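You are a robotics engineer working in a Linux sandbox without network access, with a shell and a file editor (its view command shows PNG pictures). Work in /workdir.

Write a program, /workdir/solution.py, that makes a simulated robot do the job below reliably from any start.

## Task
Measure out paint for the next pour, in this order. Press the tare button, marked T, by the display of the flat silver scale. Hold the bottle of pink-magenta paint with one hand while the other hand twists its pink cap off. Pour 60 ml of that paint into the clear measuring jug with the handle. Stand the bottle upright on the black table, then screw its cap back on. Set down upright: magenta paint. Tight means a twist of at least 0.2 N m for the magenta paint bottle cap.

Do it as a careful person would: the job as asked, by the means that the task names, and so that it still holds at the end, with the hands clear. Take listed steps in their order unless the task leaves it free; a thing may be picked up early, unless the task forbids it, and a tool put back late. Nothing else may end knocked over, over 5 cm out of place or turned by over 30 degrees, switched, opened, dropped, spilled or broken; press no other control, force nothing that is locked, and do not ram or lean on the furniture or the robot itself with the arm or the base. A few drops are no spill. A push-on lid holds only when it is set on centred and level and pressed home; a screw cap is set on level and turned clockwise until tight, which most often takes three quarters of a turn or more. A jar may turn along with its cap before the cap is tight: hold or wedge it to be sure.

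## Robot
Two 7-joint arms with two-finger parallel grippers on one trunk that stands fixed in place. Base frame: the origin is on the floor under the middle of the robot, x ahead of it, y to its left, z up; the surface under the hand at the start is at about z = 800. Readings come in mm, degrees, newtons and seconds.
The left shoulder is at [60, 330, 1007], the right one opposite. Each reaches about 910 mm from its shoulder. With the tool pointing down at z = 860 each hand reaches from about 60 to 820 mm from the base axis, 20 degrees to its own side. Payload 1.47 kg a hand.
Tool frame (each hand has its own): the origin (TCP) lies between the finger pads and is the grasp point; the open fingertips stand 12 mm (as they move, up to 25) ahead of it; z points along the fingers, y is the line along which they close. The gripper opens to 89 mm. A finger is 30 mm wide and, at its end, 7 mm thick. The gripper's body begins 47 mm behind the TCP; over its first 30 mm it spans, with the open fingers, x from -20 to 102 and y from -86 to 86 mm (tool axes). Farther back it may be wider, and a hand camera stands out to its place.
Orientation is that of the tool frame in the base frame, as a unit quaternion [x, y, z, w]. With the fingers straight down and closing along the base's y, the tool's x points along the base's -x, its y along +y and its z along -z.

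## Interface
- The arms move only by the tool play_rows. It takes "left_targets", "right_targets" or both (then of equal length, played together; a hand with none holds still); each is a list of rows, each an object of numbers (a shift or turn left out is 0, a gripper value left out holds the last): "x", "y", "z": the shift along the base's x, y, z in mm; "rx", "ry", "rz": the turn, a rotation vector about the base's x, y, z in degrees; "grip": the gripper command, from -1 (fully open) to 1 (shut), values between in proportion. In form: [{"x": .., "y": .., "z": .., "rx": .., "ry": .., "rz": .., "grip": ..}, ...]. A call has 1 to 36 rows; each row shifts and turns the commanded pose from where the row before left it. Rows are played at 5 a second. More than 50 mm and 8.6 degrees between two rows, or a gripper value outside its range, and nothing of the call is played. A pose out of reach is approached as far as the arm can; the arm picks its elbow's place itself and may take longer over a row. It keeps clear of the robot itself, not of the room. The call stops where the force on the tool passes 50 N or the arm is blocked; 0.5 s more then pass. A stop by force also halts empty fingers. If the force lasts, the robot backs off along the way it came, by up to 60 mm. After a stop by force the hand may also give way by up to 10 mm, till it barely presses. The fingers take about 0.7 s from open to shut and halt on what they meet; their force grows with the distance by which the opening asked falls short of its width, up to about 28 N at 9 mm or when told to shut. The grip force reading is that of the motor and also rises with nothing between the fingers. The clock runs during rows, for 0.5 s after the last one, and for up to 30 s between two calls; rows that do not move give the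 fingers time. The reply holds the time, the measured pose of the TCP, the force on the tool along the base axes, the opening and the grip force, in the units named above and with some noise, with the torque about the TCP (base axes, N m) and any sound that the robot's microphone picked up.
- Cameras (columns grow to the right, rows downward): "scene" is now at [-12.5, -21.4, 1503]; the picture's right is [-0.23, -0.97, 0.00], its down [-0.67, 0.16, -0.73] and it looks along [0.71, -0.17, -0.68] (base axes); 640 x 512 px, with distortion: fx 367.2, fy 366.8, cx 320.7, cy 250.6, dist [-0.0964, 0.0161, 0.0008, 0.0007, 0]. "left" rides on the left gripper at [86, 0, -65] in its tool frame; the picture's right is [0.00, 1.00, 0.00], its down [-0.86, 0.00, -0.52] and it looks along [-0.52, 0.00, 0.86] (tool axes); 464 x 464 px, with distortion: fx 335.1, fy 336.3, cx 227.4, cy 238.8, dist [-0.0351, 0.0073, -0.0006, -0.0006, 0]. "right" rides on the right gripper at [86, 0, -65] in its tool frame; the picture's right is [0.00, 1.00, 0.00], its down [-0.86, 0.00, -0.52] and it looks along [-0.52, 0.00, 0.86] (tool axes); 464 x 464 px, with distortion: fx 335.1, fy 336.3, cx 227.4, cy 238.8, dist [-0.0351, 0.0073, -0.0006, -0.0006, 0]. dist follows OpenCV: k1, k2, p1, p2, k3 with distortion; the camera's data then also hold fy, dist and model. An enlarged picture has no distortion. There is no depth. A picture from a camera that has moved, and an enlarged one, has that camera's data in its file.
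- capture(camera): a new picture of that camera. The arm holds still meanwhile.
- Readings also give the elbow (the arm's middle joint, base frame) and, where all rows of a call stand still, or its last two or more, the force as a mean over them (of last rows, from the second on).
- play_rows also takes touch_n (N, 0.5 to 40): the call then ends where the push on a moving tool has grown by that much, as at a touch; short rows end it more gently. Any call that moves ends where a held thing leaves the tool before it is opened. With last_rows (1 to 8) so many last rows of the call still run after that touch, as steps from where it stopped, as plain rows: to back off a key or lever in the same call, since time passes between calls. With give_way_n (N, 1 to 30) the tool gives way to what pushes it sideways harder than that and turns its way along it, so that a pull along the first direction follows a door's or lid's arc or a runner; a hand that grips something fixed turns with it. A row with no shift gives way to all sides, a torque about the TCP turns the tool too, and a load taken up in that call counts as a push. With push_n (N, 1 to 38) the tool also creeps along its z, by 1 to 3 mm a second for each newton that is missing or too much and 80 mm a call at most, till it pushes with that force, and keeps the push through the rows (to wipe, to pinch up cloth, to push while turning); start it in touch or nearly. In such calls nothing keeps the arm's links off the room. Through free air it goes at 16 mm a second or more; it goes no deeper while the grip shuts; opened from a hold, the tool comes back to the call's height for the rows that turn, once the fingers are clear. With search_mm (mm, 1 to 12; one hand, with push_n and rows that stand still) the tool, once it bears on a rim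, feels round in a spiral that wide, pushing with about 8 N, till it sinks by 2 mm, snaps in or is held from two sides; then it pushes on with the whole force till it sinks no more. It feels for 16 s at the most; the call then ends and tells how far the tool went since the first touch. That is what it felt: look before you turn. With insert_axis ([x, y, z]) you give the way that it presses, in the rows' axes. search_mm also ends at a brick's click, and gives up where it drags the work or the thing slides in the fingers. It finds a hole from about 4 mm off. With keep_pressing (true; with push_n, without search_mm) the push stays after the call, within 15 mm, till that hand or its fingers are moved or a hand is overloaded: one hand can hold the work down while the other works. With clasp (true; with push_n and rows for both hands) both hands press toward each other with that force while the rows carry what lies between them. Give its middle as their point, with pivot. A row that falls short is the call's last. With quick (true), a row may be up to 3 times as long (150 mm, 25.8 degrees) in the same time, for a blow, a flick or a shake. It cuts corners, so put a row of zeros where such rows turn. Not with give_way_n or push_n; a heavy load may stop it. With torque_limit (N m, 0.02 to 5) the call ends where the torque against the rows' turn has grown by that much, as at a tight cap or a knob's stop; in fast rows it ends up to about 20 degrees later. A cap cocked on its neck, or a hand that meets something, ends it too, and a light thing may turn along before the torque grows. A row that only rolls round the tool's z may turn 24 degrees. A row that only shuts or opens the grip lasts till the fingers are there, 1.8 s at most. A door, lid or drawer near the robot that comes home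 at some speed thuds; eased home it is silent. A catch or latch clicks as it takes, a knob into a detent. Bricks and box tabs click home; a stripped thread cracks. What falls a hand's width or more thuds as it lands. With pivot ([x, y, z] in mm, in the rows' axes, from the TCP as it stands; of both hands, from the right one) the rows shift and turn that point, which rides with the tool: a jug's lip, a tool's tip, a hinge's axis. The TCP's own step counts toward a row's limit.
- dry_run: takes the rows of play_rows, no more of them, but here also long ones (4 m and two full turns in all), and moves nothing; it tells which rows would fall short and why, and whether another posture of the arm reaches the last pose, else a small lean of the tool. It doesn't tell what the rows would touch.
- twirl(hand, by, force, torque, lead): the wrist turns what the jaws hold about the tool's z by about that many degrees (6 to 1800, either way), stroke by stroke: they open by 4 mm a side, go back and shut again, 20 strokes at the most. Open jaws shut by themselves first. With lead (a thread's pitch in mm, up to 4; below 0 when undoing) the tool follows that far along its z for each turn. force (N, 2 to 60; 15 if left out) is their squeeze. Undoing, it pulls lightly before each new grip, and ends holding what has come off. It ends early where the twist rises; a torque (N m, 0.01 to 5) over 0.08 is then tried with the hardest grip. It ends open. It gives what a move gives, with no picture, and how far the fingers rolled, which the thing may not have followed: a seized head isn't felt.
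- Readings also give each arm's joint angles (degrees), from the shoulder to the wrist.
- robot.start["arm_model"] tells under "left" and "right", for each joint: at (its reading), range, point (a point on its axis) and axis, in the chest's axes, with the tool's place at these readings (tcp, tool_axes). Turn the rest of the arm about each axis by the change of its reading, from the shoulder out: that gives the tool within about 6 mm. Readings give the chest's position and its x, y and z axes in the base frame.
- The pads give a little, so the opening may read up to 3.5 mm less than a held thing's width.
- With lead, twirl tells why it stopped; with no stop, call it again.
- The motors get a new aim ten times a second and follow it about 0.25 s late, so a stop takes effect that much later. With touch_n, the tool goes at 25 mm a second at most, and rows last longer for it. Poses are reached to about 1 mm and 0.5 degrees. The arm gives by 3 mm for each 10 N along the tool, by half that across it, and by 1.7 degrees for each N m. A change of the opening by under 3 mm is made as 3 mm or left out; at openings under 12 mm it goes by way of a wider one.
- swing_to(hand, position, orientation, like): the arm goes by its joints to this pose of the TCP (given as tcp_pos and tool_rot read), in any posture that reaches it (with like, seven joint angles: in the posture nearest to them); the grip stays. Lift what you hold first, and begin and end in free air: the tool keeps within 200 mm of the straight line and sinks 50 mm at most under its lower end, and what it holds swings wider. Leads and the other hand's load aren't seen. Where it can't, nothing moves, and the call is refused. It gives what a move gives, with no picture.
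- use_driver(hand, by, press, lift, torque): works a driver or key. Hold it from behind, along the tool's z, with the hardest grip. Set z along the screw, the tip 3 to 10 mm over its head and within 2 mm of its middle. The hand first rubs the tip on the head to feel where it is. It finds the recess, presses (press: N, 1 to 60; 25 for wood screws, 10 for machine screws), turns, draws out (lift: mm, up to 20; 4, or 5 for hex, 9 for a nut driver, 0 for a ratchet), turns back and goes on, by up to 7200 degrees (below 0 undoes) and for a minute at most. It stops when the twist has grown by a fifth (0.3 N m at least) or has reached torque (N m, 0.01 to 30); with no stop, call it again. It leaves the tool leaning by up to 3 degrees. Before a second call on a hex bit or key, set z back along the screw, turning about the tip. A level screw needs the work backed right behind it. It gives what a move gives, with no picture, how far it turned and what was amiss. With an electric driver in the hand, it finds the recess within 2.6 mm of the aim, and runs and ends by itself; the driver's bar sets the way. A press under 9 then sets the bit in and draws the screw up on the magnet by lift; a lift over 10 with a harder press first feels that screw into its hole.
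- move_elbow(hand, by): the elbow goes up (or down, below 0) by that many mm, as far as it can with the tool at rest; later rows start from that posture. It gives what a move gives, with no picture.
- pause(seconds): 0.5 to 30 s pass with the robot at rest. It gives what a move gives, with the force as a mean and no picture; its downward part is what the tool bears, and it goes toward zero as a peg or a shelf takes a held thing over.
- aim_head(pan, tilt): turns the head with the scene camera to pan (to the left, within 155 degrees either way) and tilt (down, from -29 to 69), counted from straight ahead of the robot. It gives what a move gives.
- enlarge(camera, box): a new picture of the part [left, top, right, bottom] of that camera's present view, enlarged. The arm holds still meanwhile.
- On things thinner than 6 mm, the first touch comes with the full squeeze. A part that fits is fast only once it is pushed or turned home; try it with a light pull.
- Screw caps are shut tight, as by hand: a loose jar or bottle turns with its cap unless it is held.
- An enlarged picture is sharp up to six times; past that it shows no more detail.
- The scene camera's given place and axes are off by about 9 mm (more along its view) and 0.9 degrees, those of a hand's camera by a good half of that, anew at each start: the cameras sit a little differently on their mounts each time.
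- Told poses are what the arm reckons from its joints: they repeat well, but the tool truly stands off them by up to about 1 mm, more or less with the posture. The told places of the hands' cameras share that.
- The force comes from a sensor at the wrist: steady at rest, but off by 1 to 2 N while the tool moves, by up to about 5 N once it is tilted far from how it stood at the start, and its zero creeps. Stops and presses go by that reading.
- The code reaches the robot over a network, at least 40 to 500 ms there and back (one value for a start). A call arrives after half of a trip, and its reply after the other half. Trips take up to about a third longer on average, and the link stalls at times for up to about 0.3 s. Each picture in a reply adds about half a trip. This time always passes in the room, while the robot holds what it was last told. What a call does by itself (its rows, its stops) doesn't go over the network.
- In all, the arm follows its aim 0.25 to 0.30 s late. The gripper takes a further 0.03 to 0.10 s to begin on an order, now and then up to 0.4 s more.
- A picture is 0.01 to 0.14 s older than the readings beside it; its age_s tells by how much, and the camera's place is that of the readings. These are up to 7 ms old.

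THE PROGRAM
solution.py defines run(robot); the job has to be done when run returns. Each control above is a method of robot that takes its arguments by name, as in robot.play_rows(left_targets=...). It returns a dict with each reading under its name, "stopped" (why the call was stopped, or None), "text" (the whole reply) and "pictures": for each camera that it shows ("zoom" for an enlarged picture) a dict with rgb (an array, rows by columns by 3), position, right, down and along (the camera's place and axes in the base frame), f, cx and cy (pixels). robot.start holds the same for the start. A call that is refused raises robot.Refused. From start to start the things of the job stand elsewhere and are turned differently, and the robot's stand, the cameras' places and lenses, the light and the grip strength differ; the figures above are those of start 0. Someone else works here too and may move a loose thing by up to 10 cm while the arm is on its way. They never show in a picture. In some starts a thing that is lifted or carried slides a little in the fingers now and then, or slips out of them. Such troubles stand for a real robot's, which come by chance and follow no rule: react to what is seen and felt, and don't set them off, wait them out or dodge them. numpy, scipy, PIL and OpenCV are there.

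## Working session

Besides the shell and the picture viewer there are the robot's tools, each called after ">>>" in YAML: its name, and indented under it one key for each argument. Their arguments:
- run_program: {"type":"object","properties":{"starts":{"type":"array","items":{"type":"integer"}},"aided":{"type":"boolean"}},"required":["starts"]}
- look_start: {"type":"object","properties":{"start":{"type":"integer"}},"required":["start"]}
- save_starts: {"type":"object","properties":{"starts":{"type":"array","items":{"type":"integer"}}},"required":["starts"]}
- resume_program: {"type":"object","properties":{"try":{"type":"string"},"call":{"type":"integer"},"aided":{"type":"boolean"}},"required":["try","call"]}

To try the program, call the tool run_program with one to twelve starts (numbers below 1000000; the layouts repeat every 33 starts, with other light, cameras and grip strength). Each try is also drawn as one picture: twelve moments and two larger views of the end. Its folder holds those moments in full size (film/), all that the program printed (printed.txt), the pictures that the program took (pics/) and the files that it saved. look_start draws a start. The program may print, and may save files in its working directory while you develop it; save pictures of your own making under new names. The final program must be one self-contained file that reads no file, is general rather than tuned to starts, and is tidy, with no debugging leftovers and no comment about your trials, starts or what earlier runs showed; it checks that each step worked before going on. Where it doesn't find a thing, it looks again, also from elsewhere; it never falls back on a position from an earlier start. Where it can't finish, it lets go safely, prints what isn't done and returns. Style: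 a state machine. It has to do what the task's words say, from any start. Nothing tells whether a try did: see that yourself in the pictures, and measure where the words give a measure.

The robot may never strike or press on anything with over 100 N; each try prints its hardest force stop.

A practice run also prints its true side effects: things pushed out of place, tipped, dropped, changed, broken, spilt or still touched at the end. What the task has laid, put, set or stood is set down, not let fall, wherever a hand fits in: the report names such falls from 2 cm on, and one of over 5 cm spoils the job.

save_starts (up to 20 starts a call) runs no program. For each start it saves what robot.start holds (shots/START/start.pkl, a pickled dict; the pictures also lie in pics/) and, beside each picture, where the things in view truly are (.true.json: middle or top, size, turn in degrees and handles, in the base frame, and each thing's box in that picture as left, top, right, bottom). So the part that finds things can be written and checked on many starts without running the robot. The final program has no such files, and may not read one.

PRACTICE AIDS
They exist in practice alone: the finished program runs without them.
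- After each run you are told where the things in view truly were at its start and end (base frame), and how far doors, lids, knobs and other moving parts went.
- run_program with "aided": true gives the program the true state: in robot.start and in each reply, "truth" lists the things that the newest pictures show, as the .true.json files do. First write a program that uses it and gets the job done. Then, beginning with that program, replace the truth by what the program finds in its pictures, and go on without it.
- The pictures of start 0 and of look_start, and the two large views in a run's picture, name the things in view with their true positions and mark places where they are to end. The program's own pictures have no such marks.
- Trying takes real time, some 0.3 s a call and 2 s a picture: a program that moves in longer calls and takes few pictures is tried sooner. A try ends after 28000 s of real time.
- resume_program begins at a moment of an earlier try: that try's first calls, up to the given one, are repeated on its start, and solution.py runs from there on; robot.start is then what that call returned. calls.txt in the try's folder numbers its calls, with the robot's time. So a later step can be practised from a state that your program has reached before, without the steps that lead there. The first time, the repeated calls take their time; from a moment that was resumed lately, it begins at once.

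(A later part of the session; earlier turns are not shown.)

View /workdir/dev/m.jpg

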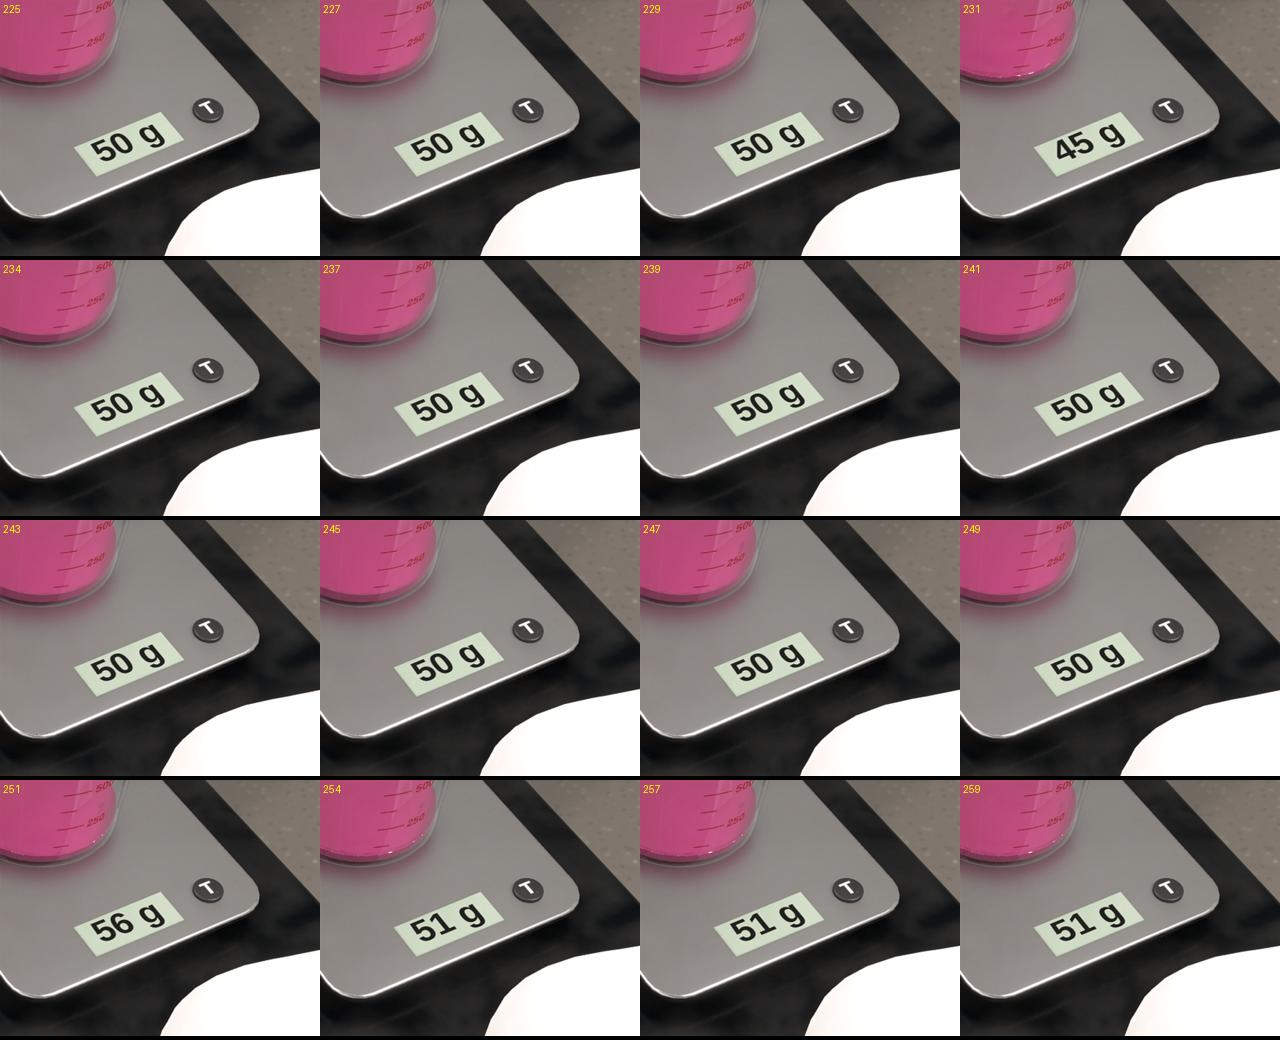

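>>> run_program:
  starts: [122,123,124,125,126,127,128,129,130,131,132]
  aided: false

```text
start 122: the program ran to its end; ended at 395 s after 262 calls; force stops 0; side effects: none; picture: runs/035_start122/film.png
truly, at the start (base frame, mm): scale tare button middle [444.0, -485.0, 819.0], slid to -0.0 (shut 0.0, open 2.0); magenta paint bottle middle [487.0, -96.0, 867.0], turned 8.0 degrees; measuring jug middle [548.0, -445.0, 890.0], turned -90.0 degrees; painting table middle [750.0, 400.0, 400.0], turned -90.0 degrees; magenta paint bottle cap middle [487.0, -96.0, 931.0], turned 8.0 degrees; aqua stirring stick middle [591.0, 62.0, 853.0], turned -107.0 degrees; aqua paint cup middle [595.0, 73.0, 840.0], turned -90.0 degrees
truly, at the end (base frame, mm): scale tare button middle [444.0, -485.0, 819.0], slid to -0.0 (shut 0.0, open 2.0); magenta paint bottle middle [417.0, 24.0, 867.0], turned -5.0 degrees; measuring jug middle [548.0, -445.0, 890.0], turned -90.0 degrees; painting table middle [750.0, 400.0, 400.0], turned -90.0 degrees; magenta paint bottle cap middle [417.0, 24.0, 931.0], turned 100.0 degrees; aqua stirring stick middle [591.0, 62.0, 853.0], turned -107.0 degrees; aqua paint cup middle [595.0, 73.0, 840.0], turned -90.0 degrees; blue stirring stick middle [679.0, 117.0, 856.0], turned -35.0 degrees; blue paint cup middle [662.0, 124.0, 840.0], turned -90.0 degrees; painting spatula middle [631.0, 222.0, 810.0], turned -169.0 degrees; teal stirring stick middle [745.0, 73.0, 853.0], turned -77.0 degrees; teal paint cup middle [743.0, 84.0, 840.0], turned -90.0 degrees; plastic paint spreader middle [720.0, -130.0, 804.0], turned -20.0 degrees
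truly, parts that move: scale tare button slides from 0 (shut) to 2 (open) mm: -0 at the start, -0 to 1.4 on the way, -0 at the end; torch gas knob turns from 0 (shut) to 90 (open) degrees: 0 at the start, 0 to 0 on the way, 0 at the end
The scale shows 62 g of paint.
The job is done.

start 123: the program ran to its end; ended at 413 s after 285 calls; force stops 0; side effects: none; picture: runs/035_start123/film.png
truly, at the start (base frame, mm): scale tare button middle [394.0, -485.0, 819.0], slid to -0.0 (shut 0.0, open 2.0); magenta paint bottle middle [284.0, -75.0, 867.0], turned 111.0 degrees; measuring jug middle [498.0, -445.0, 890.0], turned -90.0 degrees; painting table middle [700.0, 400.0, 400.0], turned -90.0 degrees; magenta paint bottle cap middle [284.0, -75.0, 931.0], turned 111.0 degrees; aqua stirring stick middle [541.0, 62.0, 853.0], turned -107.0 degrees; aqua paint cup middle [545.0, 73.0, 840.0], turned -90.0 degrees; blue stirring stick middle [629.0, 117.0, 856.0], turned -35.0 degrees; blue paint cup middle [612.0, 124.0, 840.0], turned -90.0 degrees; painting spatula middle [581.0, 222.0, 810.0], turned -169.0 degrees; teal stirring stick middle [695.0, 73.0, 853.0], turned -77.0 degrees
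truly, at the end (base frame, mm): scale tare button middle [394.0, -485.0, 819.0], slid to -0.0 (shut 0.0, open 2.0); magenta paint bottle middle [367.0, 24.0, 867.0], turned 114.0 degrees; measuring jug middle [498.0, -445.0, 890.0], turned -90.0 degrees; painting table middle [700.0, 400.0, 400.0], turned -90.0 degrees; magenta paint bottle cap middle [367.0, 24.0, 931.0], turned -153.0 degrees; aqua stirring stick middle [541.0, 62.0, 853.0], turned -107.0 degrees; aqua paint cup middle [545.0, 73.0, 840.0], turned -90.0 degrees; blue stirring stick middle [629.0, 117.0, 856.0], turned -35.0 degrees; blue paint cup middle [612.0, 124.0, 840.0], turned -90.0 degrees; painting spatula middle [581.0, 222.0, 810.0], turned -169.0 degrees; teal stirring stick middle [695.0, 73.0, 853.0], turned -77.0 degrees; teal paint cup middle [693.0, 84.0, 840.0], turned -90.0 degrees; plastic paint spreader middle [670.0, -130.0, 804.0], turned -20.0 degrees
truly, parts that move: scale tare button slides from 0 (shut) to 2 (open) mm: -0 at the start, -0 to 1.3 on the way, -0 at the end
fetch bottle: the bottle slipped from the fingers
The scale shows 60 g of paint.
The job is done.

start 124: the program ran to its end; ended at 375 s after 265 calls; force stops 0; side effects: none; picture: runs/035_start124/film.png
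truly, at the start (base frame, mm): scale tare button middle [394.0, -485.0, 819.0], slid to -0.0 (shut 0.0, open 2.0); magenta paint bottle middle [305.0, -247.0, 867.0], turned 42.0 degrees; measuring jug middle [498.0, -445.0, 890.0], turned -90.0 degrees; painting table middle [700.0, 400.0, 400.0], turned -90.0 degrees; magenta paint bottle cap middle [305.0, -247.0, 931.0], turned 42.0 degrees; aqua stirring stick middle [541.0, 62.0, 853.0], turned -107.0 degrees; aqua paint cup middle [545.0, 73.0, 840.0], turned -90.0 degrees
truly, at the end (base frame, mm): scale tare button middle [394.0, -485.0, 819.0], slid to -0.0 (shut 0.0, open 2.0); magenta paint bottle middle [372.0, 28.0, 867.0], turned 25.0 degrees; measuring jug middle [498.0, -445.0, 890.0], turned -90.0 degrees; painting table middle [700.0, 400.0, 400.0], turned -90.0 degrees; magenta paint bottle cap middle [372.0, 28.0, 931.0], turned 123.0 degrees; aqua paint cup middle [545.0, 73.0, 840.0], turned -90.0 degrees; blue stirring stick middle [629.0, 117.0, 856.0], turned -35.0 degrees; blue paint cup middle [612.0, 124.0, 840.0], turned -90.0 degrees; painting spatula middle [581.0, 222.0, 810.0], turned -169.0 degrees; teal stirring stick middle [695.0, 73.0, 853.0], turned -77.0 degrees; teal paint cup middle [693.0, 84.0, 840.0], turned -90.0 degrees
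truly, parts that move: scale tare button slides from 0 (shut) to 2 (open) mm: -0 at the start, -0 to 1.4 on the way, -0 at the end
The scale shows 61 g of paint.
The job is done.

start 125: the program ran to its end; ended at 407 s after 262 calls; force stops 0; side effects: none; picture: runs/035_start125/film.png
truly, at the start (base frame, mm): scale tare button middle [444.0, -485.0, 819.0], slid to -0.0 (shut 0.0, open 2.0); magenta paint bottle middle [608.0, -292.0, 867.0], turned -108.0 degrees; measuring jug middle [548.0, -445.0, 890.0], turned -90.0 degrees; painting table middle [750.0, 400.0, 400.0], turned -90.0 degrees; magenta paint bottle cap middle [608.0, -292.0, 931.0], turned -108.0 degrees; aqua stirring stick middle [591.0, 62.0, 853.0], turned -107.0 degrees; aqua paint cup middle [595.0, 73.0, 840.0], turned -90.0 degrees
truly, at the end (base frame, mm): scale tare button middle [444.0, -485.0, 819.0], slid to -0.0 (shut 0.0, open 2.0); magenta paint bottle middle [417.0, 26.0, 867.0], turned -106.0 degrees; measuring jug middle [548.0, -445.0, 890.0], turned -90.0 degrees; painting table middle [750.0, 400.0, 400.0], turned -90.0 degrees; magenta paint bottle cap middle [417.0, 26.0, 931.0], turned -11.0 degrees; aqua paint cup middle [595.0, 73.0, 840.0], turned -90.0 degrees; blue stirring stick middle [679.0, 117.0, 856.0], turned -35.0 degrees; blue paint cup middle [662.0, 124.0, 840.0], turned -90.0 degrees; painting spatula middle [631.0, 222.0, 810.0], turned -169.0 degrees; teal stirring stick middle [745.0, 73.0, 853.0], turned -77.0 degrees; teal paint cup middle [743.0, 84.0, 840.0], turned -90.0 degrees; plastic paint spreader middle [720.0, -130.0, 804.0], turned -20.0 degrees
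truly, parts that move: scale tare button slides from 0 (shut) to 2 (open) mm: -0 at the start, -0 to 1 on the way, -0 at the end; torch gas knob turns from 0 (shut) to 90 (open) degrees: 0 at the start, 0 to 0 on the way, 0 at the end; torch igniter slides from 0 (shut) to 5 (open) mm: -0 at the start, -0 to -0 on the way, -0 at the end
The scale shows 60 g of paint.
The job is done.

start 126: the program ran to its end; ended at 377 s after 267 calls; force stops 0; side effects: none; picture: runs/035_start126/film.png
truly, at the start (base frame, mm): scale tare button middle [444.0, -435.0, 819.0], slid to -0.0 (shut 0.0, open 2.0); magenta paint bottle middle [289.0, -141.0, 867.0], turned 41.0 degrees; measuring jug middle [548.0, -395.0, 890.0], turned -90.0 degrees; painting table middle [750.0, 450.0, 400.0], turned -90.0 degrees; magenta paint bottle cap middle [289.0, -141.0, 931.0], turned 41.0 degrees
truly, at the end (base frame, mm): scale tare button middle [444.0, -435.0, 819.0], slid to -0.0 (shut 0.0, open 2.0); magenta paint bottle middle [418.0, 76.0, 867.0], turned 42.0 degrees; measuring jug middle [548.0, -395.0, 890.0], turned -90.0 degrees; painting table middle [750.0, 450.0, 400.0], turned -90.0 degrees; magenta paint bottle cap middle [418.0, 76.0, 931.0], turned 151.0 degrees; aqua paint cup middle [595.0, 123.0, 840.0], turned -90.0 degrees; blue stirring stick middle [679.0, 167.0, 856.0], turned -35.0 degrees; blue paint cup middle [662.0, 174.0, 840.0], turned -90.0 degrees; painting spatula middle [631.0, 272.0, 810.0], turned -169.0 degrees; teal stirring stick middle [745.0, 123.0, 853.0], turned -77.0 degrees; teal paint cup middle [743.0, 134.0, 840.0], turned -90.0 degrees
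truly, parts that move: scale tare button slides from 0 (shut) to 2 (open) mm: -0 at the start, -0 to 1.6 on the way, -0 at the end
The scale shows 61 g of paint.
The job is done.

start 127: the program ran to its end; ended at 389 s after 264 calls; force stops 0; side effects: none; picture: runs/035_start127/film.png
truly, at the start (base frame, mm): scale tare button middle [444.0, -435.0, 819.0], slid to -0.0 (shut 0.0, open 2.0); magenta paint bottle middle [545.0, -170.0, 867.0], turned 70.0 degrees; measuring jug middle [548.0, -395.0, 890.0], turned -90.0 degrees; painting table middle [750.0, 450.0, 400.0], turned -90.0 degrees; magenta paint bottle cap middle [545.0, -170.0, 931.0], turned 70.0 degrees
truly, at the end (base frame, mm): scale tare button middle [444.0, -435.0, 819.0], slid to -0.0 (shut 0.0, open 2.0); magenta paint bottle middle [420.0, 78.0, 867.0], turned 55.0 degrees; measuring jug middle [548.0, -395.0, 890.0], turned -90.0 degrees; painting table middle [750.0, 450.0, 400.0], turned -90.0 degrees; magenta paint bottle cap middle [420.0, 78.0, 931.0], turned -178.0 degrees; aqua paint cup middle [595.0, 123.0, 840.0], turned -90.0 degrees; blue stirring stick middle [679.0, 167.0, 856.0], turned -35.0 degrees; blue paint cup middle [662.0, 174.0, 840.0], turned -90.0 degrees; painting spatula middle [631.0, 272.0, 810.0], turned -169.0 degrees; teal stirring stick middle [745.0, 123.0, 853.0], turned -77.0 degrees; teal paint cup middle [743.0, 134.0, 840.0], turned -90.0 degrees
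truly, parts that move: scale tare button slides from 0 (shut) to 2 (open) mm: -0 at the start, -0 to 1 on the way, -0 at the end; torch gas knob turns from 0 (shut) to 90 (open) degrees: 0 at the start, 0 to 0 on the way, 0 at the end; torch igniter slides from 0 (shut) to 5 (open) mm: -0 at the start, -0 to -0 on the way, -0 at the end
The scale shows 60 g of paint.
The job is done.

start 128: the program ran to its end; ended at 466 s after 250 calls; force stops 0; side effects: none; picture: runs/035_start128/film.png
truly, at the start (base frame, mm): scale tare button middle [394.0, -535.0, 819.0], slid to -0.0 (shut 0.0, open 2.0); magenta paint bottle middle [408.0, -60.0, 867.0], turned -75.0 degrees; measuring jug middle [498.0, -495.0, 890.0], turned -90.0 degrees; painting table middle [700.0, 350.0, 400.0], turned -90.0 degrees; magenta paint bottle cap middle [408.0, -60.0, 931.0], turned -75.0 degrees; aqua stirring stick middle [541.0, 12.0, 853.0], turned -107.0 degrees; aqua paint cup middle [545.0, 23.0, 840.0], turned -90.0 degrees; painting spatula middle [581.0, 172.0, 810.0], turned -169.0 degrees; blue stirring stick middle [629.0, 67.0, 856.0], turned -35.0 degrees; blue paint cup middle [612.0, 74.0, 840.0], turned -90.0 degrees
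truly, at the end (base frame, mm): scale tare button middle [394.0, -535.0, 819.0], slid to -0.0 (shut 0.0, open 2.0); magenta paint bottle middle [369.0, -24.0, 867.0], turned -71.0 degrees; measuring jug middle [498.0, -495.0, 890.0], turned -90.0 degrees; painting table middle [700.0, 350.0, 400.0], turned -90.0 degrees; magenta paint bottle cap middle [369.0, -24.0, 931.0], turned 16.0 degrees; aqua stirring stick middle [541.0, 12.0, 853.0], turned -107.0 degrees; aqua paint cup middle [545.0, 23.0, 840.0], turned -90.0 degrees; blue stirring stick middle [629.0, 67.0, 856.0], turned -35.0 degrees; blue paint cup middle [612.0, 74.0, 840.0], turned -90.0 degrees; painting spatula middle [581.0, 172.0, 810.0], turned -169.0 degrees; teal stirring stick middle [695.0, 23.0, 853.0], turned -77.0 degrees; teal paint cup middle [693.0, 34.0, 840.0], turned -90.0 degrees; plastic paint spreader middle [670.0, -180.0, 804.0], turned -20.0 degrees
truly, parts that move: scale tare button slides from 0 (shut) to 2 (open) mm: -0 at the start, -0 to 1.6 on the way, -0 at the end
The scale shows 60 g of paint.
The job is done.

start 129: the program ran to its end; ended at 385 s after 279 calls; force stops 0; side effects: none; picture: runs/035_start129/film.png
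truly, at the start (base frame, mm): scale tare button middle [394.0, -435.0, 819.0], slid to -0.0 (shut 0.0, open 2.0); magenta paint bottle middle [378.0, -238.0, 867.0], turned -140.0 degrees; measuring jug middle [498.0, -395.0, 890.0], turned -90.0 degrees; painting table middle [700.0, 450.0, 400.0], turned -90.0 degrees; magenta paint bottle cap middle [378.0, -238.0, 931.0], turned -140.0 degrees; aqua stirring stick middle [541.0, 112.0, 853.0], turned -107.0 degrees; aqua paint cup middle [545.0, 123.0, 840.0], turned -90.0 degrees; blue stirring stick middle [629.0, 167.0, 856.0], turned -35.0 degrees; scale middle [480.0, -380.0, 809.0], turned -90.0 degrees
truly, at the end (base frame, mm): scale tare button middle [394.0, -435.0, 819.0], slid to -0.0 (shut 0.0, open 2.0); magenta paint bottle middle [371.0, 75.0, 867.0], turned -156.0 degrees; measuring jug middle [498.0, -395.0, 890.0], turned -90.0 degrees; painting table middle [700.0, 450.0, 400.0], turned -90.0 degrees; magenta paint bottle cap middle [371.0, 75.0, 931.0], turned -46.0 degrees; aqua paint cup middle [545.0, 123.0, 840.0], turned -90.0 degrees; blue stirring stick middle [629.0, 167.0, 856.0], turned -35.0 degrees; blue paint cup middle [612.0, 174.0, 840.0], turned -90.0 degrees; painting spatula middle [581.0, 272.0, 810.0], turned -169.0 degrees; teal stirring stick middle [695.0, 123.0, 853.0], turned -77.0 degrees; teal paint cup middle [693.0, 134.0, 840.0], turned -90.0 degrees
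truly, parts that move: scale tare button slides from 0 (shut) to 2 (open) mm: -0 at the start, -0 to 1.5 on the way, -0 at the end
The scale shows 62 g of paint.
The job is done.

start 130: the program ran to its end; ended at 440 s after 260 calls; force stops 0; side effects: none; picture: runs/035_start130/film.png
truly, at the start (base frame, mm): scale tare button middle [394.0, -435.0, 819.0], slid to -0.0 (shut 0.0, open 2.0); magenta paint bottle middle [341.0, -106.0, 867.0], turned -61.0 degrees; measuring jug middle [498.0, -395.0, 890.0], turned -90.0 degrees; painting table middle [700.0, 450.0, 400.0], turned -90.0 degrees; magenta paint bottle cap middle [341.0, -106.0, 931.0], turned -61.0 degrees; aqua stirring stick middle [541.0, 112.0, 853.0], turned -107.0 degrees; aqua paint cup middle [545.0, 123.0, 840.0], turned -90.0 degrees
truly, at the end (base frame, mm): scale tare button middle [394.0, -435.0, 819.0], slid to -0.0 (shut 0.0, open 2.0); magenta paint bottle middle [369.0, 74.0, 867.0], turned -65.0 degrees; measuring jug middle [498.0, -395.0, 890.0], turned -90.0 degrees; painting table middle [700.0, 450.0, 400.0], turned -90.0 degrees; magenta paint bottle cap middle [369.0, 74.0, 931.0], turned 54.0 degrees; aqua stirring stick middle [541.0, 112.0, 853.0], turned -107.0 degrees; aqua paint cup middle [545.0, 123.0, 840.0], turned -90.0 degrees; blue stirring stick middle [629.0, 167.0, 856.0], turned -35.0 degrees; blue paint cup middle [612.0, 174.0, 840.0], turned -90.0 degrees; painting spatula middle [581.0, 272.0, 810.0], turned -169.0 degrees; teal stirring stick middle [695.0, 123.0, 853.0], turned -77.0 degrees; teal paint cup middle [693.0, 134.0, 840.0], turned -90.0 degrees
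truly, parts that move: scale tare button slides from 0 (shut) to 2 (open) mm: -0 at the start, -0 to 1.2 on the way, -0 at the end
The scale shows 59 g of paint.
The job is done.

start 131: the program ran to its end; ended at 405 s after 259 calls; force stops 0; side effects: none; picture: runs/035_start131/film.png
truly, at the start (base frame, mm): scale tare button middle [394.0, -535.0, 819.0], slid to -0.0 (shut 0.0, open 2.0); magenta paint bottle middle [572.0, -214.0, 867.0], turned -97.0 degrees; measuring jug middle [498.0, -495.0, 890.0], turned -90.0 degrees; painting table middle [700.0, 350.0, 400.0], turned -90.0 degrees; magenta paint bottle cap middle [572.0, -214.0, 931.0], turned -97.0 degrees; aqua stirring stick middle [541.0, 12.0, 853.0], turned -107.0 degrees; scale middle [480.0, -480.0, 809.0], turned -90.0 degrees
truly, at the end (base frame, mm): scale tare button middle [394.0, -535.0, 819.0], slid to -0.0 (shut 0.0, open 2.0); magenta paint bottle middle [371.0, -23.0, 867.0], turned -96.0 degrees; measuring jug middle [498.0, -495.0, 890.0], turned -90.0 degrees; painting table middle [700.0, 350.0, 400.0], turned -90.0 degrees; magenta paint bottle cap middle [371.0, -23.0, 931.0], turned -9.0 degrees; aqua stirring stick middle [541.0, 12.0, 853.0], turned -107.0 degrees; aqua paint cup middle [545.0, 23.0, 840.0], turned -90.0 degrees; blue stirring stick middle [629.0, 67.0, 856.0], turned -35.0 degrees; blue paint cup middle [612.0, 74.0, 840.0], turned -90.0 degrees; painting spatula middle [581.0, 172.0, 810.0], turned -169.0 degrees; teal stirring stick middle [695.0, 23.0, 853.0], turned -77.0 degrees; teal paint cup middle [693.0, 34.0, 840.0], turned -90.0 degrees; plastic paint spreader middle [670.0, -180.0, 804.0], turned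 -20.0 degrees
truly, parts that move: scale tare button slides from 0 (shut) to 2 (open) mm: -0 at the start, -0 to 1.4 on the way, -0 at the end; torch gas knob turns from 0 (shut) to 90 (open) degrees: 0 at the start, 0 to 0 on the way, 0 at the end; torch igniter slides from 0 (shut) to 5 (open) mm: -0 at the start, -0 to -0 on the way, -0 at the end
The scale shows 59 g of paint.
The job is done.

start 132: the program ran to its end; ended at 465 s after 255 calls; force stops 0; side effects: none; picture: runs/035_start132/film.png
truly, at the start (base frame, mm): scale tare button middle [394.0, -485.0, 819.0], slid to -0.0 (shut 0.0, open 2.0); magenta paint bottle middle [563.0, -130.0, 867.0], turned 144.0 degrees; measuring jug middle [498.0, -445.0, 890.0], turned -90.0 degrees; painting table middle [700.0, 400.0, 400.0], turned -90.0 degrees; magenta paint bottle cap middle [563.0, -130.0, 931.0], turned 144.0 degrees; aqua stirring stick middle [541.0, 62.0, 853.0], turned -107.0 degrees; aqua paint cup middle [545.0, 73.0, 840.0], turned -90.0 degrees; blue stirring stick middle [629.0, 117.0, 856.0], turned -35.0 degrees; blue paint cup middle [612.0, 124.0, 840.0], turned -90.0 degrees; painting spatula middle [581.0, 222.0, 810.0], turned -169.0 degrees
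truly, at the end (base frame, mm): scale tare button middle [394.0, -485.0, 819.0], slid to -0.0 (shut 0.0, open 2.0); magenta paint bottle middle [365.0, 25.0, 867.0], turned 145.0 degrees; measuring jug middle [498.0, -445.0, 890.0], turned -90.0 degrees; painting table middle [700.0, 400.0, 400.0], turned -90.0 degrees; magenta paint bottle cap middle [365.0, 25.0, 931.0], turned -117.0 degrees; aqua stirring stick middle [541.0, 62.0, 853.0], turned -107.0 degrees; aqua paint cup middle [545.0, 73.0, 840.0], turned -90.0 degrees; blue stirring stick middle [629.0, 117.0, 856.0], turned -35.0 degrees; blue paint cup middle [612.0, 124.0, 840.0], turned -90.0 degrees; painting spatula middle [581.0, 222.0, 810.0], turned -169.0 degrees; teal stirring stick middle [695.0, 73.0, 853.0], turned -77.0 degrees; teal paint cup middle [693.0, 84.0, 840.0], turned -90.0 degrees; plastic paint spreader middle [670.0, -130.0, 804.0], turned -20.0 degrees
truly, parts that move: scale tare button slides from 0 (shut) to 2 (open) mm: -0 at the start, -0 to 1.2 on the way, -0 at the end; torch gas knob turns from 0 (shut) to 90 (open) degrees: 0 at the start, 0 to 0 on the way, 0 at the end
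The scale shows 60 g of paint.
The job is done.
```

```bash
cd /workdir; cat dev/ends.py; python3 dev/ends.py 035
```

```text
import sys,glob,cv2,numpy as np,json,re
sys.path.insert(0,'/workdir/dev'); from mont import mont
ims=[]
for d in sorted(glob.glob(f'/workdir/runs/{sys.argv[1]}_*')):
    end=cv2.imread(sorted(glob.glob(d+'/film/*.png'))[-1]); z=cv2.imread(sorted(glob.glob(d+'/pics/*zoom*.png'))[-1])
    r=cv2.imread(sorted(glob.glob(d+'/pics/*_right.png'))[-2])
    h,w=end.shape[:2]; end=cv2.resize(end[int(h*.22):int(h*.82),int(w*.15):int(w*.9)],(480,308))
    side=np.vstack([cv2.resize(z,(170,136)),cv2.resize(r,(170,172))])
    im=np.hstack([end,side]); cv2.putText(im,d[-3:],(4,20),0,0.7,(0,255,255),2); ims.append(im)
mont(ims,'/workdir/dev/m.jpg',3,308)
```

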